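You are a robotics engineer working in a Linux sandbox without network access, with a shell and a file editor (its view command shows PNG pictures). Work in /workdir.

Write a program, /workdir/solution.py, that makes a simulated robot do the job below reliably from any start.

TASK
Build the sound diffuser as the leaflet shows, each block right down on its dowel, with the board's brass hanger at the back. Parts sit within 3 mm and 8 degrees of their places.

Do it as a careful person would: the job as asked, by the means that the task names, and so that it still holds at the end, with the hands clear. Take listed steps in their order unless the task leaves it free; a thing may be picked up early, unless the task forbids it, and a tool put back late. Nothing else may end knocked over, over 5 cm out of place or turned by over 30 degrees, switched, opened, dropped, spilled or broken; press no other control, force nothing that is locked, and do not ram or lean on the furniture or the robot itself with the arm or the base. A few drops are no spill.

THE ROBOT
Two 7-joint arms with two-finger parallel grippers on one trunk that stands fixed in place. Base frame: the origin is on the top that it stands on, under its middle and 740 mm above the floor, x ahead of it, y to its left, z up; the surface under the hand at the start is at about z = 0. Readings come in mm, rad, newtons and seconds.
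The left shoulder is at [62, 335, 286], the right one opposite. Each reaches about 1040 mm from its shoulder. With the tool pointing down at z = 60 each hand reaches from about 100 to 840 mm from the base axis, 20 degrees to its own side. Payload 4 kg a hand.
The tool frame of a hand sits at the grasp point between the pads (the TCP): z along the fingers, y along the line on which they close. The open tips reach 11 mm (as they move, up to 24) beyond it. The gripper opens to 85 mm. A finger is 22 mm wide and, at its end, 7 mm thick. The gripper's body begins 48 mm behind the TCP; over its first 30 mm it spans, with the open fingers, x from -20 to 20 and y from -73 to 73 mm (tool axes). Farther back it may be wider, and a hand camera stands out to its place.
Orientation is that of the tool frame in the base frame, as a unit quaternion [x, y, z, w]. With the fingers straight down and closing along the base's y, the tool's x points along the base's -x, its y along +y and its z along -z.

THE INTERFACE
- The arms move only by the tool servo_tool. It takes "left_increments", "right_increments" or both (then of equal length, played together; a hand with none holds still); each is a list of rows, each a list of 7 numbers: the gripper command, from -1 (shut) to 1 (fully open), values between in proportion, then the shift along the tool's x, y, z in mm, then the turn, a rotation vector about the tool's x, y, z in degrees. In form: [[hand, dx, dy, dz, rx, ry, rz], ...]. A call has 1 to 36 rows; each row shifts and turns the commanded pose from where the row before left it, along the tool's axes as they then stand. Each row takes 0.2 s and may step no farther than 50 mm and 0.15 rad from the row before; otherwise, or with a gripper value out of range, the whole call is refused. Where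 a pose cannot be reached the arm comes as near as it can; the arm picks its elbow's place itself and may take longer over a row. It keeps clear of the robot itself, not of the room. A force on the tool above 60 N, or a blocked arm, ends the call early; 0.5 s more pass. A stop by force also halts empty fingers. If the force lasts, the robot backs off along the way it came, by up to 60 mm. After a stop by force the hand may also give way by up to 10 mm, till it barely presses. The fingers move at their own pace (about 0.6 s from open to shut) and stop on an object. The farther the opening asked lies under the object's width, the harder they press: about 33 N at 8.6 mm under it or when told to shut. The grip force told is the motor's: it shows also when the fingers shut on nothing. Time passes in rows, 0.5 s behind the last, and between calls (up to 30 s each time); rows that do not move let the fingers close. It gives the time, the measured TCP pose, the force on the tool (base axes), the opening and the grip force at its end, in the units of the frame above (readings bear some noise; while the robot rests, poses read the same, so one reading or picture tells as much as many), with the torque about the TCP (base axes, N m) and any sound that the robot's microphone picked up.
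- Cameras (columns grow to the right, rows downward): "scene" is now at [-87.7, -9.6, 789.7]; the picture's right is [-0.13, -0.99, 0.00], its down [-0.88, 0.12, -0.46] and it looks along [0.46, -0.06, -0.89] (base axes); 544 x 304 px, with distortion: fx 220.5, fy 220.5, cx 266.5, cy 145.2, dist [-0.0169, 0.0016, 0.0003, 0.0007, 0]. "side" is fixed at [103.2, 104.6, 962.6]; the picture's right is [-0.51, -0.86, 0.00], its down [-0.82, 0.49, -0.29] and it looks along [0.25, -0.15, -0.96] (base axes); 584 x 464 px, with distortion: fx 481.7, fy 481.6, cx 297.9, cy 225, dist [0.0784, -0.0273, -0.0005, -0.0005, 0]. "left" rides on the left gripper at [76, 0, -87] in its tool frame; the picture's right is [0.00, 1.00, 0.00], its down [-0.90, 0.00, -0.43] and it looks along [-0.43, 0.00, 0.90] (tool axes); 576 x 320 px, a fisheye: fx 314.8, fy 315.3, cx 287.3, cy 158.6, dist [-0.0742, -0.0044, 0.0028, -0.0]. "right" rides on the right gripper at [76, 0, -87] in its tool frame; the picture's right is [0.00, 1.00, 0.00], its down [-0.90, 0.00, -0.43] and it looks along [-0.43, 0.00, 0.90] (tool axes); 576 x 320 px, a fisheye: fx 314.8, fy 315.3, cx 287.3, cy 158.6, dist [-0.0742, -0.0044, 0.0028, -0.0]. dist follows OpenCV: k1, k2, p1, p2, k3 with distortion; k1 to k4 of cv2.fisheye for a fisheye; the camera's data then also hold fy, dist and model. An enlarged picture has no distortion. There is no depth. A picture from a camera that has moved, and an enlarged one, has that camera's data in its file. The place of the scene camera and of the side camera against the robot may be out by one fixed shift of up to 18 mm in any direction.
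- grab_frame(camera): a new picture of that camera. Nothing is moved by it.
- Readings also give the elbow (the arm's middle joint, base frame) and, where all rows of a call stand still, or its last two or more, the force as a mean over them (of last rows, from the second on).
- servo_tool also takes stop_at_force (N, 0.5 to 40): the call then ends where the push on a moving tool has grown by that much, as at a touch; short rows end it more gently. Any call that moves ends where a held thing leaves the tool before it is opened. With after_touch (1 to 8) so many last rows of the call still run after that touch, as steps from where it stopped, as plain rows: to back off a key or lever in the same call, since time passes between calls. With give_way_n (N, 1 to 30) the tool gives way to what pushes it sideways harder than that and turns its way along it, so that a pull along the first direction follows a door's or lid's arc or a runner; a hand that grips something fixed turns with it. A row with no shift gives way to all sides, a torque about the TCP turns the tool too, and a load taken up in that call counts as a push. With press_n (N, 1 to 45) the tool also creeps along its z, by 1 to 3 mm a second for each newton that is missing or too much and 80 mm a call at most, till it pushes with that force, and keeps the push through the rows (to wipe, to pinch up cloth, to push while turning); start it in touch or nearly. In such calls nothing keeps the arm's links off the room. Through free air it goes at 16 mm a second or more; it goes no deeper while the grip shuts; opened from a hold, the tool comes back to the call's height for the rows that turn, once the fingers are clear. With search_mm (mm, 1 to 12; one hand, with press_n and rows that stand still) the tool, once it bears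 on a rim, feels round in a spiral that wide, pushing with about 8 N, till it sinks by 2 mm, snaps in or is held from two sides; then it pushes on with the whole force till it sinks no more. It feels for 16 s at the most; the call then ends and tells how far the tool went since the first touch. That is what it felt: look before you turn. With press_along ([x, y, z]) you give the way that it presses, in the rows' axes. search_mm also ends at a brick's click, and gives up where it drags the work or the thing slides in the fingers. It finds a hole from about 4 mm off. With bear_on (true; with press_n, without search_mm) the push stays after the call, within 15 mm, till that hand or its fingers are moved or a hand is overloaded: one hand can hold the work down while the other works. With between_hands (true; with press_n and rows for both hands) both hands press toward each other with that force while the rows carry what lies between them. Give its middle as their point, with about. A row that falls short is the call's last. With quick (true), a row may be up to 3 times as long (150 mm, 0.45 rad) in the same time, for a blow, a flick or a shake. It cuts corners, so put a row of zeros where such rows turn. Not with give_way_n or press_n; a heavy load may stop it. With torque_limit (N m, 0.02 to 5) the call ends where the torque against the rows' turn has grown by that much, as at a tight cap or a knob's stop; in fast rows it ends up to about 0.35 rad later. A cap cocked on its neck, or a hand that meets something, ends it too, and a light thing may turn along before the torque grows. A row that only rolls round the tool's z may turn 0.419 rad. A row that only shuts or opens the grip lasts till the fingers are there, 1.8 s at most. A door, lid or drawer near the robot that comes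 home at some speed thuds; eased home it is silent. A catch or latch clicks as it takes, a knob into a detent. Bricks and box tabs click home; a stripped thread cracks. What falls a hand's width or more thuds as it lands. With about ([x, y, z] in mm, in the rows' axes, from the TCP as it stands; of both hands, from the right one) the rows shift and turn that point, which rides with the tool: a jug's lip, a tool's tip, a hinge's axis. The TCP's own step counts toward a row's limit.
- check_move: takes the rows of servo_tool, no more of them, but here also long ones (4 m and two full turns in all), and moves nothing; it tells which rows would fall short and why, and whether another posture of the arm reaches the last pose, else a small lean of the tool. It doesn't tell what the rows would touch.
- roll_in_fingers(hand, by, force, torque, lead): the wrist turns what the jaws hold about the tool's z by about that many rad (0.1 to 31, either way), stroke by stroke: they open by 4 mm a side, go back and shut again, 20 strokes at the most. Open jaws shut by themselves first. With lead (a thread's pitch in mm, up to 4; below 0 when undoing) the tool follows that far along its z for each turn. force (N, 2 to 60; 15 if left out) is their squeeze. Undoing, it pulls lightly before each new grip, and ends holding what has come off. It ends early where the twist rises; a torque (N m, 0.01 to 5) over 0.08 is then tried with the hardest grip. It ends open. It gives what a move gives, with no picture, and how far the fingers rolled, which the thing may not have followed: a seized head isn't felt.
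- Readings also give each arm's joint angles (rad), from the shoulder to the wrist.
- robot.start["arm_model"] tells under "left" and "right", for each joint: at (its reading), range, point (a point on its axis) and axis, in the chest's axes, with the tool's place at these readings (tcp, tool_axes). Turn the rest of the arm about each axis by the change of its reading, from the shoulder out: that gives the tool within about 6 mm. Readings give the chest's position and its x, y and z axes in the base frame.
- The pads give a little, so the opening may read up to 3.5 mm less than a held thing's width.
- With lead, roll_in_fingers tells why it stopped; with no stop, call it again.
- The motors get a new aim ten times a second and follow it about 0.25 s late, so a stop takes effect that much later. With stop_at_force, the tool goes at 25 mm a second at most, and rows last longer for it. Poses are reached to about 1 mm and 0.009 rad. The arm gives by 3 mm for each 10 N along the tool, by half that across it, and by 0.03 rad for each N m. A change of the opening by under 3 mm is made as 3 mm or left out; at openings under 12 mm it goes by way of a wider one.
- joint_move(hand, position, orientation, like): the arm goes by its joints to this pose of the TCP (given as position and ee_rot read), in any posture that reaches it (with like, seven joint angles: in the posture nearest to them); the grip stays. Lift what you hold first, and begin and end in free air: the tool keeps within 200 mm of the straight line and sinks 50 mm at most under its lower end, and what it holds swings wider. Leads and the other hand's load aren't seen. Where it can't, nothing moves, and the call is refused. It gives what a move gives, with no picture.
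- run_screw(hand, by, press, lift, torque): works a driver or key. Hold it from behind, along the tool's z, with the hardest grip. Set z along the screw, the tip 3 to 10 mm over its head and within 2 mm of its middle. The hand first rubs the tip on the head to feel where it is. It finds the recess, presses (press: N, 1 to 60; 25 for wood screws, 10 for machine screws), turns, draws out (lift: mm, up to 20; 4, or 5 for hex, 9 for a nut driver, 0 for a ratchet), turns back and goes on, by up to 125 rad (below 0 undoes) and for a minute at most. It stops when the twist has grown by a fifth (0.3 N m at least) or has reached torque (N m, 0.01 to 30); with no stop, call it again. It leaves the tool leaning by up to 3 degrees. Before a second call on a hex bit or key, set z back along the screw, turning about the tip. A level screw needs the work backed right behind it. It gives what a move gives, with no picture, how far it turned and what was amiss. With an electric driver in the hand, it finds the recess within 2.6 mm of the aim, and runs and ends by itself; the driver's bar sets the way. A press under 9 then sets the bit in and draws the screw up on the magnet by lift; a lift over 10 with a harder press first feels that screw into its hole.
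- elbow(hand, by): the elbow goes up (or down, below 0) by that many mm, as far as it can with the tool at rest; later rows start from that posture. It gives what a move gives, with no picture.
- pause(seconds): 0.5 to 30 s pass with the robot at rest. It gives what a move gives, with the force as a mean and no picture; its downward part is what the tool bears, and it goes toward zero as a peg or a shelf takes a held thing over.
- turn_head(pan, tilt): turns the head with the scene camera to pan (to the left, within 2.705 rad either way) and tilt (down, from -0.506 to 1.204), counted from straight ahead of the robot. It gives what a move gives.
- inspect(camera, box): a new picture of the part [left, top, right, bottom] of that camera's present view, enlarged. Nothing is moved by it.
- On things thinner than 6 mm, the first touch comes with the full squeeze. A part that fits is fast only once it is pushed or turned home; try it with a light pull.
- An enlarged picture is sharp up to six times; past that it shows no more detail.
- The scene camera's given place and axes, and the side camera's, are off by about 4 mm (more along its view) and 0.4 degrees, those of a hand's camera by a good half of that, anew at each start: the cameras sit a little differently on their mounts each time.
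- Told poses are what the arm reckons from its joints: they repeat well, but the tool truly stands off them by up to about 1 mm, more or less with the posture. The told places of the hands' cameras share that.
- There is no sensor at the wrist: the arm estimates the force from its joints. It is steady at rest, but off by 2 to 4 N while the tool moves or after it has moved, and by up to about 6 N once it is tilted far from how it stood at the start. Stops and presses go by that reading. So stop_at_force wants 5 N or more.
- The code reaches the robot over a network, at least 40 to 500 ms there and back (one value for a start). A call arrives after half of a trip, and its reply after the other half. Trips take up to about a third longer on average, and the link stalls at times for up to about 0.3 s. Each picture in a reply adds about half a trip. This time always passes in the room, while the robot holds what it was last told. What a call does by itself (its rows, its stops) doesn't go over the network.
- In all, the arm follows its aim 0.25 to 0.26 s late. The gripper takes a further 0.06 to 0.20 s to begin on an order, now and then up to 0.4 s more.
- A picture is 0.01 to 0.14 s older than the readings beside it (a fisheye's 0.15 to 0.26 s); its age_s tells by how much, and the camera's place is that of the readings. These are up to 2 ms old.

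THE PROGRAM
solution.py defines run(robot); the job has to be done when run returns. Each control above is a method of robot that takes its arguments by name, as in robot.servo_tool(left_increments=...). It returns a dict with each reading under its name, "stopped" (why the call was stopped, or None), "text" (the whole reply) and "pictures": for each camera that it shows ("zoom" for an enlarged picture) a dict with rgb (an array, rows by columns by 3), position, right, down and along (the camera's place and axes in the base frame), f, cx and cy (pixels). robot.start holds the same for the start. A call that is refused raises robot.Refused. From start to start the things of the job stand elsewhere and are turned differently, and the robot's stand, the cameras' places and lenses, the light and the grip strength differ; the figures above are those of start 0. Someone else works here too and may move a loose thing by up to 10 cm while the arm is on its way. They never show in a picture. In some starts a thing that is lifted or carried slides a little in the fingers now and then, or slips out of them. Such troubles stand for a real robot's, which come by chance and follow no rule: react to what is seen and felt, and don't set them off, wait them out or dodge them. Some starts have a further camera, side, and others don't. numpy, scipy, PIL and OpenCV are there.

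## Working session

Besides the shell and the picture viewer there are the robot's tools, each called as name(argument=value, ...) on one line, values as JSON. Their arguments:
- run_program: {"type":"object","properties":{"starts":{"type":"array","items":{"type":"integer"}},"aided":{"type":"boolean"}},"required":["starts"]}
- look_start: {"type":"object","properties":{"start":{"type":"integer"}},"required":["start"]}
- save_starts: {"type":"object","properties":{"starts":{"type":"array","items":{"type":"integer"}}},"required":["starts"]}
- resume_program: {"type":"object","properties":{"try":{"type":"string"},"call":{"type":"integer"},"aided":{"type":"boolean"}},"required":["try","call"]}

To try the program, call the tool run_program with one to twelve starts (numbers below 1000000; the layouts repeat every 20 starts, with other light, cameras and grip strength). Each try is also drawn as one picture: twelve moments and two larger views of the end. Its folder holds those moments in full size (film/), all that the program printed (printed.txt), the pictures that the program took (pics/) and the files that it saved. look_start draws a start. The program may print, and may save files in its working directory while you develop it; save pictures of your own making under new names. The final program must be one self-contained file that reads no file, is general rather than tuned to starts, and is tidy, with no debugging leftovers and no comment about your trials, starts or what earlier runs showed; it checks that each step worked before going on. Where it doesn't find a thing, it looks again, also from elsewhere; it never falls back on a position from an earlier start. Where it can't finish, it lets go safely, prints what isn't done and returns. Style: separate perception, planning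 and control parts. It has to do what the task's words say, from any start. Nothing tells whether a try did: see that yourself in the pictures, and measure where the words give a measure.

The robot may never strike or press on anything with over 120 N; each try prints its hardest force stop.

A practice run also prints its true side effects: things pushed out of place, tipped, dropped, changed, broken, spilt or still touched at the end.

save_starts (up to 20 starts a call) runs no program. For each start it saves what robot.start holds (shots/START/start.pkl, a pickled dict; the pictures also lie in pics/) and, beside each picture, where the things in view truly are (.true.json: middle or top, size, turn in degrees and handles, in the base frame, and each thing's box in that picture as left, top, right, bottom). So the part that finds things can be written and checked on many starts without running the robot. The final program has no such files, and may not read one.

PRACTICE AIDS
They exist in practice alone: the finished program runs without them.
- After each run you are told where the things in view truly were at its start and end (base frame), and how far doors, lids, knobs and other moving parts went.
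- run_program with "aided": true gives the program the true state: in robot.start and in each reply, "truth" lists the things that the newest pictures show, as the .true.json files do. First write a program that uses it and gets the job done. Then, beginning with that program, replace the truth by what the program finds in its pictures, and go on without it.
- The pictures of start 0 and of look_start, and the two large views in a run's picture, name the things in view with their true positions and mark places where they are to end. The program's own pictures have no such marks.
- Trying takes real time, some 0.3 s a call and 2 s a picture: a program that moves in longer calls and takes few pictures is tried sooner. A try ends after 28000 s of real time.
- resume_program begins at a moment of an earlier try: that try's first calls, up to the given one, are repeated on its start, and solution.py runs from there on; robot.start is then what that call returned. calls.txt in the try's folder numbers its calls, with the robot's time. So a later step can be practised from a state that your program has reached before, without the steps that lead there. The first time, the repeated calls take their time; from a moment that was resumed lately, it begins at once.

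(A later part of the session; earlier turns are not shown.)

```bash
cd /workdir && sed -n 480,746p src/b_perception.py
```

```text
    slips = [shift(DOWEL_PITCH * i, DOWEL_PITCH * j) for i, j in ((0, 0), (1, 0), (-1, 0), (0, 1), (0, -1))]
    fits = [fit_board(view, rough @ slip, seated, solids, free) for slip in slips]
    return max(fits, key=lambda fit: fit[1])


def hanger_vote(view, board):
    """Above zero where the brass shows at the board's +x end, below zero at the other."""
    spots = np.array([(HANGER_X + x, y, 3.0) for x in (-5, 0, 5, 9) for y in (-10, -6, 6, 10)])
    ends = [lookup(view.brass, view.project(apply(board @ turn("z", a), spots))[None]).mean()
            for a in (0, np.pi)]
    return ends[0] - ends[1]


def sight_dowels(view, board):
    """The dowels' tops in the board's frame, and the slopes of the rays on which they are seen."""
    depth, ring = view.depth([]), Outline.of_dowel((0, 0))
    middle, sightings = ring.point.mean(axis=0), []

    def score(poses, blur):
        strength, _, in_sight, _ = ring.trace(view, poses, depth, blur)
        return strength.mean(axis=1) * in_sight.all(axis=1)

    for cell in CELLS:
        start = board @ shift(*cell_xy(cell))
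        pose = climb(score, start, (0, 1), 0.5, view.grain(start[:3, 3]), finest=0.04)
        if score(pose[None], 1.0)[0] > 0.5 and gap(start, pose)[0] < 3:
            slope = (view.project(apply(pose, middle)) - view.centre) / view.f
            sightings.append(np.r_[middle + np.r_[cell_xy(cell), 0], slope])
    return np.reshape(sightings, (-1, 5))


class Calibration:
    """How the cameras truly sit on their mounts, worked out from pictures of the bare board."""

    SPREAD = {"scene": [12.0] * 3 + [0.007] * 3,
              "left": [2.5, 2.5, 4.0] + [0.004] * 3, "right": [2.5, 2.5, 4.0] + [0.004] * 3}
    POSTURE_SPREAD = [0.35] * 3 + [0.0008] * 3

    def __init__(self):
        self.mounts = {camera: np.eye(4) for camera in self.SPREAD}
        self.pictures = []

    def add(self, view, rough):
        """Takes in a picture with the board's pose as it appears there; gives the true pose."""
        board = rough
        for _ in range(2):
            picture = (view.camera, view.told, view.f, sight_dowels(view, board))
            board = self._solve(self.pictures + [picture], planar(*rough[:2, 3], yaw_of(rough)))
            view.correct(self.mounts[view.camera])
        self.pictures.append(picture)
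        return board

    def _solve(self, pictures, guess):
        def unpack(x):
            parts = x[3:].reshape(-1, 6)
            mounts = dict(zip(self.SPREAD, nudges(parts[:3] * list(self.SPREAD.values()))))
            return guess @ planar(x[0], x[1], x[2] / 100), mounts, nudges(parts[3:] * self.POSTURE_SPREAD)

        def misfit(x):
            board, mounts, errors = unpack(x)
            rows = [x[3:], x[:3] / 100]
            for (camera, told, f, seen), error in zip(pictures, errors):
                local = apply(inverse(told @ mounts[camera] @ error) @ board, seen[:, :3])
                off = (local[:, :2] / local[:, 2:] - seen[:, 3:]).ravel() * f / 0.5
                rows.append(off / (1 + off ** 2 / 4) ** 0.25)
            return np.concatenate(rows)

        board, self.mounts, _ = unpack(least_squares(misfit, np.zeros(3 + 6 * (3 + len(pictures)))).x)
        return board


def find_table_end(view, beyond):
    """The y of the dark joint between the table and the wall, to the right of `beyond`; or None."""
    light = Ground.warp(view, view.light, 0)
    clear = Ground.warp(view, (view.depth([]) >= FAR).astype(np.float32), 0)
    clear = cv2.erode(clear, np.ones((3, 11), np.uint8)) > 0.99
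    dip = np.minimum(cv2.morphologyEx(light, cv2.MORPH_BLACKHAT, np.ones((1, 9), np.uint8)), 0.4)
    length = ndimage.maximum_filter1d(dip * clear, 3, axis=1).sum(axis=0) * Ground.STEP / 0.4
    length[Ground.YS > beyond] = 0
    return Ground.YS[length.argmax()] + Ground.STEP if length.max() > 110 else None


def read_plan(view):
    """The kind of block for each cell, from the leaflet's picture from above; or None."""
    shade = cv2.dilate(cv2.medianBlur(view.light, 5), np.ones((41, 41), np.uint8)) - view.light
    readings = Counter()
    for contrast in np.arange(0.4, 1.2, 0.1):
        for contour in outlines_of(shade > contrast):
            patch = cv2.drawContours(np.zeros(shade.shape, np.uint8), [contour], 0, 1, cv2.FILLED)
            for core in outlines_of(cv2.morphologyEx(patch, cv2.MORPH_OPEN, np.ones((25, 25), np.uint8))):
                hull = cv2.convexHull(core)
                corners = cv2.approxPolyDP(hull, 0.04 * cv2.arcLength(hull, True), True)[:, 0]
                kinds = read_grid(view, corners) if len(corners) == 4 else None
                if kinds:
                    readings[kinds] += 1
    agreed = [kinds for kinds, count in readings.items() if count > max(1, 0.7 * sum(readings.values()))]
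    return dict(zip(CELLS, agreed[0])) if agreed else None


def outlines_of(mask):
    contours, _ = cv2.findContours(mask.astype(np.uint8), cv2.RETR_LIST, cv2.CHAIN_APPROX_SIMPLE)
    return [contour for contour in contours if cv2.contourArea(contour) > 1500]


def read_grid(view, corners):
    """Reads a drawn board from its four corners; None unless every cell is of one plain colour."""
    around = corners - corners.mean(axis=0)
    corners = corners[np.argsort(np.arctan2(around[:, 1], around[:, 0]))]
    outline = np.array([[1, 1], [1, -1], [-1, -1], [-1, 1]]) * BOARD_SIZE[:2] / 2
    drawing = cv2.getPerspectiveTransform(outline.astype(np.float32), corners.astype(np.float32))
    spots = np.array(list(itertools.product((-7.0, 0.0, 7.0), repeat=2)))
    uv = cv2.perspectiveTransform(np.array([cell_xy(cell) + spots for cell in CELLS]), drawing)
    logs = np.log(lookup(cv2.GaussianBlur(view.rgb, (0, 0), 1), uv) + 8)
    if logs.std(axis=1).max() > 0.13:
        return None
    red, green, _ = logs.mean(axis=1).T
    warm = red - green - np.median(red - green)
    grey = np.abs(warm) < 0.2
    if grey.sum() < 2 or np.ptp(green[grey]) < 0.5:
        return None
    bright = green > (green[grey].min() + green[grey].max()) / 2
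    kinds = np.where(grey, np.where(bright, "cream", "black"), np.where(warm > 0, "orange", "teal"))
    return tuple(kinds.tolist()) if len(set(kinds)) == len(KINDS) else None


class Site:
    """What is known of the board, the blocks and the room around them."""

    def __init__(self):
        self.board = None
        self.plan = {}                  # cell -> kind
        self.seated = {}                # cell -> kind
        self.loose = []
        self.wall = None                # the y at which the table ends on the right
        self.low, self.high = np.full(2, FAR), np.full(2, -FAR)     # the patch that the parts cover
        self.unseen = np.ones(Ground.XY.shape[:2])
        self.doubts = []                # places that want a close look
        self.tumbled = False            # whether a block may have fallen over

    def open_cells(self, kind):
        return [cell for cell in CELLS if self.plan.get(cell) == kind and cell not in self.seated]

    def next_kind(self):
        return next((kind for kind in KINDS if self.open_cells(kind)), None)

    def blocks(self, kind):
        return [block for block in self.loose if block.kind == kind]

    def lacking(self, kind):
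        return max(len(self.open_cells(kind)) - len(self.blocks(kind)), 0)

    def seated_block(self, cell):
        return Block(self.plan[cell], self.board @ seat(cell, self.plan[cell]))

    def loose_solids(self, but=None):
        return [block.box for block in self.loose if block is not but]

    def solids(self, but=None):
        """The board and the blocks, but for one loose block or one cell's."""
        seated = [self.seated_block(cell).box for cell in self.seated if cell != but]
        return [board_box(self.board)] + seated + self.loose_solids(but)

    def dowels(self):
        half = np.array([DOWEL_RADIUS, DOWEL_RADIUS, DOWEL_TOP / 2])
        return [Box(self.board @ shift(*cell_xy(cell), half[2]), half)
                for cell in CELLS if cell not in self.seated]

    def right_end(self):
        return self.low[1] - 25 if self.wall is None else self.wall

    def area(self):
        """Where blocks are looked for."""
        y = self.board[1, 3]
        return Box.between([20, y - 480 if self.wall is None else self.wall, -10], [560, y + 420, 200])

    def note_seated(self, cell):
        kind = self.seated[cell] = self.plan[cell]
        if not self.open_cells(kind):
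            self.loose = [block for block in self.loose if block.kind != kind]

    def unseat(self, cell, block):
        del self.seated[cell]
        self.loose.append(block)
        return block

    def sits_in(self, cell, block):
        off = inverse(self.seated_block(cell).pose) @ block.pose
        return (np.hypot(*off[:2, 3]) < 4 and off[2, 3] < 3 and off[2, 2] > 0.995
                and abs(wrap(yaw_of(off), QUARTER)) < np.radians(4.5))

    def refit_board(self, view, held=()):
        """Measures the board anew, wherever it is in the picture; tells whether it was found."""
        solids = self.loose_solids() + list(held)
        board, match = fit_board(view, self.board, self.seated, solids)
        if match < 0.62:
            board, match = max((board, match), locate_board(view, self.seated, solids), key=lambda fit: fit[1])
        if match > 0.55:
            if abs(wrap(yaw_of(board) - yaw_of(self.board))) > QUARTER and not self.seated:
                board = board @ turn("z", np.pi)
            self.board = board
        return match > 0.55

    def take_in(self, view):
        """Refits the standing blocks in sight, forgets those that are gone and adds new ones."""
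        for block in [block for block in self.loose if block.standing]:
            self.refit(view, block)
        for kind in reversed(KINDS):
            if self.open_cells(kind) or not self.plan:
                for block in find_blocks(view, kind, self.lacking(kind) + 3, self.solids(), self.area()):
                    block.sure = not self.tumbled
                    if self.lacking(kind) or block.match > 0.62:
                        self.loose.append(block)
        corners = np.vstack([board_box(self.board).corners()]
                            + [block.box.corners() for block in self.loose if block.match > 0.5])
        self.low = np.minimum(self.low, corners[:, :2].min(axis=0))
        self.high = np.maximum(self.high, corners[:, :2].max(axis=0))
        clear = Ground.warp(view, (view.depth(self.loose_solids()) >= FAR).astype(np.float32), 30)
        close = (np.linalg.norm(Ground.XY - view.eye[:2], axis=-1) < 220) & (view.camera != "scene")
        self.unseen *= 1 - cv2.erode(clear, np.ones((15, 15), np.uint8)) * np.where(close, 0.95, 0.5)

    def refit(self, view, block):
        """Updates or forgets one standing block; tells whether the picture shows it where it was."""
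        depth = view.depth(self.solids(but=block))
        if MODELS[block.kind].rate(view, block.pose[None], depth)[2, 0] < 0.5:
            return False
        fit, fill, seen = refit_block(view, block, depth)
        outline_match = fit.match + 0.5 * (1 - fill)
        if outline_match > 0.45 and fill > (0.2 if block.kind == "cream" else 0.7):
            moved = gap(fit.pose, block.pose)[0] > 4 and fit.match > 0.6 and seen > 0.8
            if moved or fit.grain < 1.2 * block.grain:
                block.pose, block.match, block.grain = fit.pose, fit.match, fit.grain
            return True
        if seen > 0.75 and fit.match < 0.3 and outline_match < 0.5:
            self.loose.remove(block)
            if self.tumbled:
                self.doubts.append(block.xy)
        return False

    def scrutinise(self, views, xy):
        """Works out from several pictures how the blocks near xy lie."""
        for block in [block for block in self.loose if np.linalg.norm(block.xy - xy) < 130]:
            fit, seen = Scrutiny(views, block.kind, self.solids(but=block)).fit(block.pose, ON_TABLE, 1.0)
            if not block.sure or (seen > 0.7 and fit.match < Scrutiny.GOOD):
                self.loose.remove(block)
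            elif seen > 0.7:
                block.pose, block.match, block.grain = fit.pose, fit.match, fit.grain
        for kind in reversed(KINDS):
            self.find_strays(views, kind, xy)
        for cell, kind in list(self.seated.items()):
            fit, seen = Scrutiny(views, kind, self.solids(but=cell)).fit(self.seated_block(cell).pose, LEVEL, 1.5)
            if seen > 0.9 and fit.match > Scrutiny.GOOD and not self.sits_in(cell, fit):
                self.unseat(cell, fit)
        self.doubts = [place for place in self.doubts if np.linalg.norm(place - xy) > 70]

    def find_strays(self, views, kind, xy):
        while self.lacking(kind):
            known = self.blocks(kind) + [self.seated_block(cell) for cell in self.seated if self.plan[cell] == kind]
            block = Scrutiny(views, kind, self.solids()).find(xy, [other.box for other in known])
            if block is None:
                return
            self.loose.append(block)
            for cell in self.open_cells(kind):
                if self.sits_in(cell, block):
                    self.loose.remove(block)
                    self.note_seated(cell)
```

```bash
cd /workdir && cat src/c_planning.py src/d_control.py
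```

```text
# ======================================================================================
# Planning
# ======================================================================================

GRIP_DEPTH = 19.5           # how far the tips reach down a block: they clear one that is a size shorter
PAD_MIDDLE = 8.0            # from the tip to the middle of the part of the pad that holds
HOVER = 165.0               # a height of the TCP at which the empty hand clears every block
CARRY_GAP = 16.0            # between a load and the tallest thing that it may pass over
WIDE, NARROW = 56.0, 47.0     # openings round a block
BOARD_OPENING = 60.0
BOARD_GRIP_Z = 40.5
TRUNK = Box.between([-110, -40, 0], [45, 40, 330])
MAST = Box.between([-140, -50, 330], [-30, 50, 850])
TABLE = Box.between([-500, -1500, -100], [1500, 1500, 0])


@functools.lru_cache(maxsize=None)
def hand_points(opening):
    return np.vstack([box.surface(6 if box.pose[2, 3] > -20 else 12) for box in hand_boxes(opening)])


def link_points(links):
    """The arm as a string of balls."""
    balls = [np.linspace(np.r_[start, radius], np.r_[end, radius], 8) for start, end, radius in links]
    return np.hsplit(np.vstack(balls), [3])


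def nearest(points, boxes, radius=0.0, within=40.0):
    """The smallest distance from points or balls to the boxes, up to `within`."""
    middle = points.mean(axis=0)
    reach = np.linalg.norm(points - middle, axis=1).max() + np.max(radius) + within
    return min([within] + [(box.distance(points) - np.ravel(radius)).min()
                           for box in boxes if box.distance(middle) < reach])


def grasp_pose(kind, lean, least_depth=7.0):
    """The tool in a block's frame, holding its upper end and leaning about the line of closing."""
    sunk = max(GRIP_DEPTH - PAD_MIDDLE * np.cos(lean) - 11 * abs(np.sin(lean)), least_depth)
    return (tool_down(0, 0, HEIGHT[kind] / 2 - sunk, 0) @ turn("y", lean)
            @ shift(z=PAD_MIDDLE - fingertip(WIDTH)))


def all_round_grasps(kind):
    """Grasps on either end, for a block that may lie anyhow."""
    return [end @ grasp_pose(kind, lean, least_depth=10.0) for end in (np.eye(4), END_OVER_END)
            for lean in np.radians(np.arange(-75, 76, 15))]


def backed_off(tool):
    """Where the fingers are just clear of what they grasp: as straight above as the pads allow."""
    closing = tool[:3, 1]
    return shift(*35 * unit(np.array([0, 0, 1]) - closing[2] * closing)) @ tool


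def tilt(tool):
    return np.arccos(np.clip(-tool[2, 2], -1, 1))


@dataclass
class Transfer:
    """One arm takes a block and sets it down."""
    cost: float
    side: str
    block: Block
    grasp: np.ndarray           # the tool in the block's frame
    opening: float
    cell: tuple                 # None for a place on the table
    goal: np.ndarray            # the block at the end; in the board's frame if it goes to a cell

    def likeness(self, other):
        same_way = 1 + (self.side == other.side and np.allclose(self.grasp, other.grasp))
        return same_way * ((self.block is other.block) + 0.5 * (self.cell == other.cell))


def cheapest(transfers):
    return min(transfers, key=lambda transfer: transfer.cost, default=None)


class Planner:
    """Chooses grasps, places and ways by what the arms reach and by the room that they leave."""

    def __init__(self, site, arms):
        self.site, self.arms = site, arms
        self.kinematics = {side: arm.kinematics for side, arm in arms.items()}
        self.failed = []            # transfers that did not work

    def polar(self, side, radius, azimuth, z, roll):
        """The tool pointing down, placed as seen from the arm's shoulder."""
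        x, y = self.kinematics[side].shoulder[:2] + radius * np.array([np.cos(azimuth), np.sin(azimuth)])
        return tool_down(x, y, z, azimuth + roll)

    def bearing(self, side, xy):
        x, y = xy - self.kinematics[side].shoulder[:2]
        return np.hypot(x, y), np.arctan2(y, x)

    def roll(self, side, tool):
        return np.clip(wrap(yaw_of(tool) - self.bearing(side, tool[:2, 3])[1]), -2.9, 2.9)

    def parking(self, side, roll=0.0):
        """High up and as far out to the arm's own side as the wall allows."""
        radius, outward = 320.0, 0.25 if side == "left" else 0.1
        if side == "right" and self.site.loose:
            room = self.site.right_end() + 150 - self.kinematics[side].shoulder[1]
            outward = np.arcsin(np.clip(room / radius, -0.85, 0.1))
        return self.polar(side, radius, outward, 420.0, roll)

    def fixed_solids(self):
        walls = [] if self.site.wall is None else [self.beyond(self.site.wall)]
        return [TABLE, TRUNK, MAST] + walls

    @staticmethod
    def beyond(y):
        return Box.between([-500, y - 500, -100], [1500, y, 1500])

    def surroundings(self):
        """The space round the parts' patch, which other things and the leaning leaflet may fill."""
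        if not self.site.loose:
            return []
        back, left = self.site.high + 15
        return [Box.between([back, -1500, 0], [1500, 1500, 80]),
                Box.between([0, -1500, 0], [500, 1500, 700]).moved(shift(back, 0, 80) @ turn("y", 0.5)),
                Box.between([120, left, 0], [1500, 1500, 125]), self.beyond(self.site.right_end())]

    def clearances(self, side, joints, points, solids):
        """The room that an arm has from known things, and from those that may be there."""
        kinematics, idle = self.kinematics[side], self.kinematics[OTHER[side]]
        links = kinematics.links(joints)
        hand = apply(kinematics.forward(joints)[2], points)
        arm, radii = link_points(links[2:])
        foot, foot_radii = link_points(links[:2])
        other, other_radii = link_points(idle.links(idle.posture(self.parking(OTHER[side]))))
        from_other = min((cdist(arm, other) - radii - other_radii.T).min(),
                         (cdist(hand[::5], other) - other_radii.T).min())
        from_foot = (cdist(hand[::5], foot) - foot_radii.T).min()
        solids, surroundings = solids + self.fixed_solids(), self.surroundings()
        return (min(nearest(hand, solids), nearest(arm, solids, radii) - 5, from_other - 45, from_foot - 10),
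                min(nearest(hand, surroundings), nearest(arm[8:], surroundings, radii[8:]), from_other - 75))

    def pose_cost(self, side, tool, opening, solids, ample):
        """How awkward it is to come down to a pose, where `ample` room is as good as more."""
        if tilt(tool) > 1.1:
            return np.inf
        stages = [tool, backed_off(tool), raised(tool, self.carry_height())]
        postures = [self.kinematics[side].posture(stage, margin=0.08) for stage in stages]
        if any(posture is None or abs(posture[5]) < 0.2 for posture in postures):
            return np.inf
        known, doubtful = self.clearances(side, postures[0], hand_points(opening), solids)
        if abs(tool[2, 1]) > 0.05:
            known = min(known, self.clearances(side, postures[1], hand_points(opening), solids)[0])
        overhead = self.clearances(side, postures[2], hand_points(opening), [])[0]
        if known < ample / 4 or overhead < 8:
            return np.inf
        return (2 * max(ample / known - 1, 0) + 0.1 * max(12 - doubtful, 0) + 0.1 * max(25 - overhead, 0)
                + 3 * tilt(tool))

    def carry_height(self):
        """How high the underside of a load travels."""
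        site = self.site
        tops = ([BOARD_TOP + HEIGHT[kind] for kind in site.seated.values()]
                + [block.top for block in site.loose if not block.standing])
        return max(tops + list(HEIGHT.values())) + CARRY_GAP

    def hover_height(self):
        """A height of the TCP at which the empty hand clears every block."""
        return max(HOVER, self.carry_height() + 26)

    def takes(self, side, blocks, grasp):
        """Yields the cost, block, quarter turn, opening and posture of each way to use a grasp."""
        for block in blocks:
            solids = self.site.solids(but=block) + self.site.dowels()
            for turned in QUARTER_TURNS:
                tool, ample = block.pose @ turned @ grasp, 12.0 if block.standing else 6.0
                best = self.pose_cost(side, tool, WIDE, solids, ample), WIDE
                if best[0] > 1.5:
                    best = min(best, (self.pose_cost(side, tool, NARROW, solids, ample) + 1.5, NARROW))
                if best[0] < np.inf:
                    yield best[0], block, turned, best[1], self.kinematics[side].posture(tool)

    def puts(self, side, goals, grasp, solids):
        """Yields the cost, cell, block's pose and posture of each way to reach a (cell, pose) goal."""
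        board = self.site.board
        for (cell, goal), turned in itertools.product(goals, QUARTER_TURNS):
            tool = (board if cell else np.eye(4)) @ goal @ turned @ grasp
            cost = self.pose_cost(side, tool, NARROW, solids, 5.0 if cell else 10.0)
            if cost < np.inf:
                blind = max(board_box(board, 600).distance(apply(tool, [75, 0, 0])), 0) if cell else 0
                yield cost + blind / 30, cell, goal @ turned, self.kinematics[side].posture(tool)

    def transfers(self, blocks, goals, grasps):
        """Every feasible way to take one of the blocks to one of the goals."""
        solids = self.site.solids(but=blocks[0] if len(blocks) == 1 else None) + self.site.dowels()
        options = []
        for side, grasp in itertools.product(self.arms, grasps):
            takes = list(self.takes(side, blocks, grasp))
            puts = list(self.puts(side, goals, grasp, solids)) if takes else []
            for (cost, block, turned, opening, start), (more, cell, goal, end) in itertools.product(takes, puts):
                travel = np.abs(start - self.arms[side].joints).max() + np.abs(end - start).max()
                option = Transfer(cost + more + 0.3 * travel + 2 * self.arms[side].parked, side, block,
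                                  turned @ grasp, opening, cell, goal @ inverse(turned))
                option.cost += 3 * sum(option.likeness(old) for old in self.failed)
                options.append(option)
        return options

    def to_board(self, blocks):
        """The transfer to begin with, such that the other blocks, all of a kind, still find their cells."""
        site, kind = self.site, blocks[0].kind
        others = site.loose_solids(but=blocks[0] if len(blocks) == 1 else None)
        shaft = Box.between([-WIDTH / 2, -WIDTH / 2, BOARD_TOP], [WIDTH / 2, WIDTH / 2, 200]).surface(10)
        cells = [cell for cell in site.open_cells(kind)
                 if nearest(apply(site.board @ shift(*cell_xy(cell)), shaft), others) > 0]
        goals = [(cell, seat(cell, kind)) for cell in cells]
        costs, best, chosen = np.full((len(blocks), len(cells)), 1e3), {}, []
        for lean in np.radians([0, 10, 20, 30, 40]):
            for option in self.transfers(blocks, goals, [grasp_pose(kind, a) for a in {lean, -lean}]):
                pair = blocks.index(option.block), cells.index(option.cell)
                if option.cost < costs[pair]:
                    costs[pair], best[pair] = option.cost, option
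            chosen = [best[pair] for pair in zip(*linear_sum_assignment(costs)) if pair in best]
            if chosen and len(chosen) == min(costs.shape) and cheapest(chosen).cost < 6 + 6 * lean:
                break
        return cheapest(chosen)

    def table_goals(self, block, lying):
        """Poses for a block at a few roomy places on the table."""
        site = self.site
        spots = Ground.XY[::4, ::4].reshape(-1, 2)
        spots = spots[((spots > [150, site.low[1] + 30]) & (spots < site.high - 50)).all(axis=1)]
        points = np.c_[spots, np.full(len(spots), 10.0)]
        room = np.min([solid.distance(points) for solid in site.solids(but=block) + [TRUNK]], axis=0)
        merit = np.minimum(room, 90) - 0.06 * np.linalg.norm(spots - block.xy, axis=1)
        merit[room < 12 + np.hypot(WIDTH, HEIGHT[block.kind] if lying else WIDTH) / 2] = -FAR
        rest = shift(z=WIDTH / 2) @ turn("y", QUARTER) if lying else shift(z=HEIGHT[block.kind] / 2)
        goals = []
        for _ in range(6):
            if merit.max() > -FAR:
                spot = spots[merit.argmax()]
                merit[np.linalg.norm(spots - spot, axis=1) < 70] = -FAR
                goals += [(None, planar(*spot, k * np.pi / 4) @ rest) for k in range(8 if lying else 2)]
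        return goals

    def to_table(self, block):
        """Stands a block at a free place; one that is the wrong way up is first laid down there."""
        grasps = all_round_grasps(block.kind)
        options = self.transfers([block], self.table_goals(block, lying=False), grasps)
        if not options and not block.standing:
            options = self.transfers([block], self.table_goals(block, lying=True), grasps)
        return cheapest([option for option in options
                         if max(gap(option.goal, block.pose) / np.array([40, 0.5])) > 1])

    def unloading(self, side, load):
        """Where the block in an arm's fingers can be set down; or None."""
        block = Block(load.kind, self.arms[side].pose @ load.pose)
        for lying in (False, True):
            puts = list(self.puts(side, self.table_goals(block, lying), inverse(load.pose), self.site.solids()))
            if puts:
                return min(puts, key=lambda put: put[0])[2]
        return None

    def in_the_way(self, block):
        """The loose blocks and the cells of seated ones that keep the hand from a block, best to move first."""
        site, options = self.site, []
        others = {other: other for other in site.loose if other is not block}
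        others.update({cell: site.seated_block(cell) for cell in site.seated})
        for side, grasp, turned in itertools.product(self.arms, all_round_grasps(block.kind), QUARTER_TURNS):
            tool = block.pose @ turned @ grasp
            cost = self.pose_cost(side, tool, NARROW, [board_box(site.board)] + site.dowels(), 6.0)
            if cost < np.inf:
                hand = np.vstack([apply(pose, hand_points(NARROW)) for pose in (tool, backed_off(tool))])
                hits = [key for key, other in others.items() if nearest(hand, [other.box]) < 3.5]
                cost += sum(15 if key in site.seated else 5 for key in hits)
                options.append((cost, sorted(hits, key=lambda key: -others[key].top)))
        options.sort(key=lambda option: option[0])
        return list(dict.fromkeys(key for _, hits in options for key in hits))

    def route(self, side, joints, goal, opening, load=None):
        """Poses to swing through on the way to the goal, which is the last of them."""
        kinematics = self.kinematics[side]
        points = hand_points(round(opening))[::2]
        if load is not None:
            points = np.vstack([points, load.surface(15)])
        solids = self.site.solids() if self.site.board is not None else []

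        def room(posture):
            known, doubtful = self.clearances(side, posture, points, solids)
            return np.minimum([known, doubtful], 12.0)

        start = kinematics.forward(joints)[2]
        needed = np.minimum(room(joints), room(kinematics.posture(goal))) - 3
        (r0, a0), (r1, a1) = (self.bearing(side, pose[:2, 3]) for pose in (start, goal))
        rolls = [self.roll(side, pose) for pose in (start, goal)]
        top = max(start[2, 3], goal[2, 3])
        inward = -0.4 if side == "left" else 0.5
        detours = [[], [self.polar(side, (r0 + r1) / 2, (a0 + a1) / 2, top + 20, np.mean(rolls))],
                   [self.polar(side, r1, a1, top + 20, rolls[0])], [self.polar(side, r0, a0, top + 20, rolls[1])],
                   [self.polar(side, 350, inward, max(top, 300), roll) for roll in rolls]]
        best, best_lack = [goal], np.inf
        for detour in detours:
            postures = [joints] + [kinematics.posture(pose) for pose in detour + [goal]]
            if any(posture is None for posture in postures):
                continue
            path = np.vstack([np.linspace(a, b, 3 + int(np.abs(a - b).max() / 0.2))
                              for a, b in zip(postures, postures[1:])])
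            lack = np.maximum(needed - np.min([room(posture) for posture in path], axis=0), 0) @ [1, 0.3]
            if lack < best_lack:
                best, best_lack = detour + [goal], lack
            if lack == 0:
                break
        return best

    def viewpoint(self, side, xy, z, roll):
        """A pose as near to above xy as the arm gets with room to spare; or None."""
        radius, azimuth = self.bearing(side, xy)
        tool = self.polar(side, np.clip(radius, 290, 660), azimuth, z, roll)
        posture = self.kinematics[side].posture(tool)
        if posture is None or min(self.clearances(side, posture, hand_points(85), self.site.solids())) < 12:
            return None
        return tool

    def viewpoints_round(self, xy):
        """An arm, and poses from which its camera sees a place from different sides."""
        options = []
        for side, arm in self.arms.items():
            radius, azimuth = self.bearing(side, xy)
            rolls = np.array([2.3, 0.8, -0.8, -2.3]) * np.copysign(1, self.roll(side, arm.pose))
            poses = []
            for roll in rolls:
                aside = np.array([np.cos(azimuth + roll), np.sin(azimuth + roll)])
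                tries = (self.viewpoint(side, xy + by * aside, self.hover_height() + 45, roll) for by in (35, 0, -40))
                poses += itertools.islice((pose for pose in tries if pose is not None), 1)
            options.append((len(poses) - abs(radius - 450) / 150 - 0.3 * arm.parked, side, poses))
        return max(options, key=lambda option: option[0])[1:]

    def search_viewpoint(self, visited):
        """The arm and pose from which its camera sees the most of what is least well seen; or None."""
        site = self.site
        weights = site.unseen[::3, ::3].flatten()
        spots = np.c_[Ground.XY[::3, ::3].reshape(-1, 2), np.full(len(weights), 10.0)]
        weights *= Box.between([80, site.right_end(), 0], [*site.high + 30, 20]).distance(spots) < 0
        for solid in site.solids() + [TRUNK]:
            weights *= solid.distance(spots) > 20
        options = []
        for side, radius, azimuth, roll in itertools.product(
                self.arms, (290, 430), np.arange(-1.5, 1.6, 0.3), (0.0, -1.4, 1.4)):
            tool = self.polar(side, radius, azimuth, 250.0, roll)
            middle = apply(tool, [-30, 0, 240])
            if all(np.linalg.norm(middle - other) > 70 for other in visited):
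                options.append((weights @ (np.linalg.norm(spots - middle, axis=1) < 170), side, tool, middle))
        for _, side, tool, middle in sorted(options, key=lambda option: -option[0]):
            if self.viewpoint(side, tool[:2, 3], tool[2, 3], self.roll(side, tool)) is not None:
                visited.append(middle)
                return side, tool
        return None

    def board_place(self):
        """A pose for the board with the hanger at the back, near its present one and clear of the blocks."""
        site = self.site
        outline = np.vstack([board_box(np.eye(4)).surface(12), [HANGER_X + 14, 0, 2]])
        solids = site.loose_solids() + self.surroundings()

        def merit(offset):
            room = nearest(outline + np.r_[site.board[:2, 3] + offset, 0], solids, within=18.0)
            return room - 0.12 * np.linalg.norm(offset)

        offset = max(itertools.product(np.arange(-48, 49, 6.0), repeat=2), key=merit)
        return shift(*site.board[:2, 3] + offset)

    def board_turn(self, goal):
        """The arm, its grasp on the two middle dowels, and the board's poses in the air; or None."""
        site, rise = self.site, self.carry_height() + 6
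        sweep = np.hypot(*BOARD_SIZE[:2]) / 2
        spot = min(goal[0, 3], site.high[0] + 20 - sweep), goal[1, 3]
        stations = [raised(site.board, rise), planar(*spot, yaw_of(site.board), rise),
                    planar(*spot, 0, rise), raised(goal, rise)]
        options = []
        for side, heading in itertools.product(self.kinematics, (QUARTER, -QUARTER)):
            grasp = tool_down(0, 0, BOARD_GRIP_Z, heading)
            cost = sum(self.pose_cost(side, pose @ grasp, BOARD_OPENING, site.loose_solids(), 12.0)
                       for pose in (site.board, goal))
            postures = [self.kinematics[side].posture(pose @ grasp, margin=0.1) for pose in stations]
            if cost < np.inf and all(posture is not None for posture in postures):
                options.append((cost + np.abs(np.diff(postures, axis=0)).max(axis=1).sum(), side, grasp))
        return (*min(options, key=lambda option: option[0])[1:], stations) if options else None


# ======================================================================================
# Control
# ======================================================================================

TOUCH = 8.0                 # N
HAND_WINDOW = [110, 0, 466, 320]


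class Setback(Exception):
    """A step did not work; it is worth looking again and trying anew."""


class Stuck(Exception):
    """The job can't be finished."""


class Body:
    """The robot with its latest readings and its cameras."""

    def __init__(self, robot):
        self.robot = robot
        self.readings = robot.start
        self.arms = {side: Arm(self, side) for side in OTHER}
        self.calibration = Calibration()
        self.head = None

    def call(self, control, **arguments):
        try:
            self.readings = getattr(self.robot, control)(**arguments)
        except self.robot.Refused as refusal:
            raise Setback(f"{control} was refused: {refusal}") from refusal
        return self.readings["stopped"]

    def face_table(self):
        self.call("turn_head", pan=0.0, tilt=1.05)
        self.call("pause", seconds=0.5)
        self.head = self.robot.grab_frame(camera="scene")["pictures"]["scene"]

    def look(self, camera, window=HAND_WINDOW):
        picture = self.robot.inspect(camera=camera, box=[int(v) for v in window])["pictures"]["zoom"]
        boxes = [Box.between([-45, -28, 0], [35, 28, 320])]
        for arm in self.arms.values():
            boxes += [box.moved(arm.pose) for box in hand_boxes(arm.opening)
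                      if arm.side != camera or box.pose[0, 3] < 30]
            boxes += [Box.along(start, end, 0.75 * radius, 0.75 * radius)
                      for start, end, radius in arm.kinematics.links(arm.joints)]
        return View(picture, camera, self.calibration.mounts[camera], boxes)

    def look_from_head(self, points):
        """An enlarged picture that holds all these points."""
        head = self.head
        local = (np.array(points) - head["position"]) @ np.c_[head["right"], head["down"], head["along"]]
        uv = head["f"] * local[:, :2] / local[:, 2:] + [head["cx"], head["cy"]]
        uv = np.clip(uv, 0, head["rgb"].shape[1::-1])
        return self.look("scene", [*uv.min(axis=0), *uv.max(axis=0)])


class Arm:
    def __init__(self, body, side):
        self.body, self.side = body, side
        self.kinematics = Kinematics(body.readings["arm_model"][side], body.readings["chest position"])
        self.aim = self.pose[:3, :3]        # the commanded axes, along which rows count
        self.grip = 1.0
        self.parked = False
        self.load = None                    # the block in the fingers, in the tool's frame

    def reading(self, name):
        return np.array(self.body.readings[f"{self.side}_{name}"], float)

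    @property
    def pose(self):
        return make_pose(self.reading("position"), Rotation.from_quat(self.reading("ee_rot")).as_matrix())

    @property
    def joints(self):
        return self.reading("joint angles")

    @property
    def opening(self):
        return float(self.reading("opening"))

    def holds(self, width):
        return self.grip < -0.99 and width - 4 < self.opening < width + 2.5

    def play(self, steps, **options):
        rows = [[self.grip, *map(float, step)] for step in steps]
        return self.body.call("servo_tool", **{f"{self.side}_increments": rows}, **options)

    def open(self, width):
        if abs(self.grip - (width / 42.5 - 1)) > 0.01:
            self.grip = float(width / 42.5 - 1)
            self.play(np.zeros((2, 6)))

    def shut(self):
        self.open(0.0)

    def swing(self, pose):
        """Goes to a pose by the joints, with the elbow up."""
        posture = self.kinematics.posture(pose, margin=0.0)
        if posture is None:
            raise Setback("a pose is out of reach")
        order = dict(hand=self.side, position=pose[:3, 3].tolist(), like=posture.tolist(),
                     orientation=Rotation.from_matrix(pose[:3, :3]).as_quat().tolist())
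        try:
            stopped = self.body.call("joint_move", **order)
        except Setback:
            self.slide(raised(shift(*(pose - self.pose)[:3, 3] / 2) @ self.pose, 20))
            stopped = self.body.call("joint_move", **order)
        self.aim = (self.pose if stopped else pose)[:3, :3]
        self.check_arrival(pose, stopped)

    def slide(self, *poses, pace=25.0):
        """Goes through poses in straight lines, `pace` mm a row."""
        self.check_arrival(poses[-1], self._follow(poses, pace))

    def feel(self, *poses, pace=25.0, force=TOUCH):
        """Goes through poses in straight lines until the tool meets something."""
        self._follow(poses, pace, stop_at_force=force)

    def _follow(self, poses, pace, **options):
        start, aim, steps = self.pose, self.aim, []
        offset = start[:3, :3].T @ aim
        for a, b in zip((start,) + poses, poses):
            distance, angle = gap(a, b)
            count = min(int(max(distance / pace, angle / 0.1)) + 1, 36 // len(poses))
            spin = Rotation.from_matrix(aim.T @ b[:3, :3] @ offset).as_rotvec() / count
            for _ in range(count):
                steps.append(np.r_[aim.T @ (b[:3, 3] - a[:3, 3]) / count, np.degrees(spin)])
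                aim = aim @ Rotation.from_rotvec(spin).as_matrix()
        stopped = self.play(steps, **options)
        self.aim = aim if gap(self.pose, poses[-1])[1] < 0.03 else self.pose[:3, :3]
        return stopped

    def check_arrival(self, pose, stopped):
        if gap(self.pose, pose)[0] > 10:
            raise Setback(f"the {self.side} arm did not arrive ({stopped or 'it fell short'})")
```

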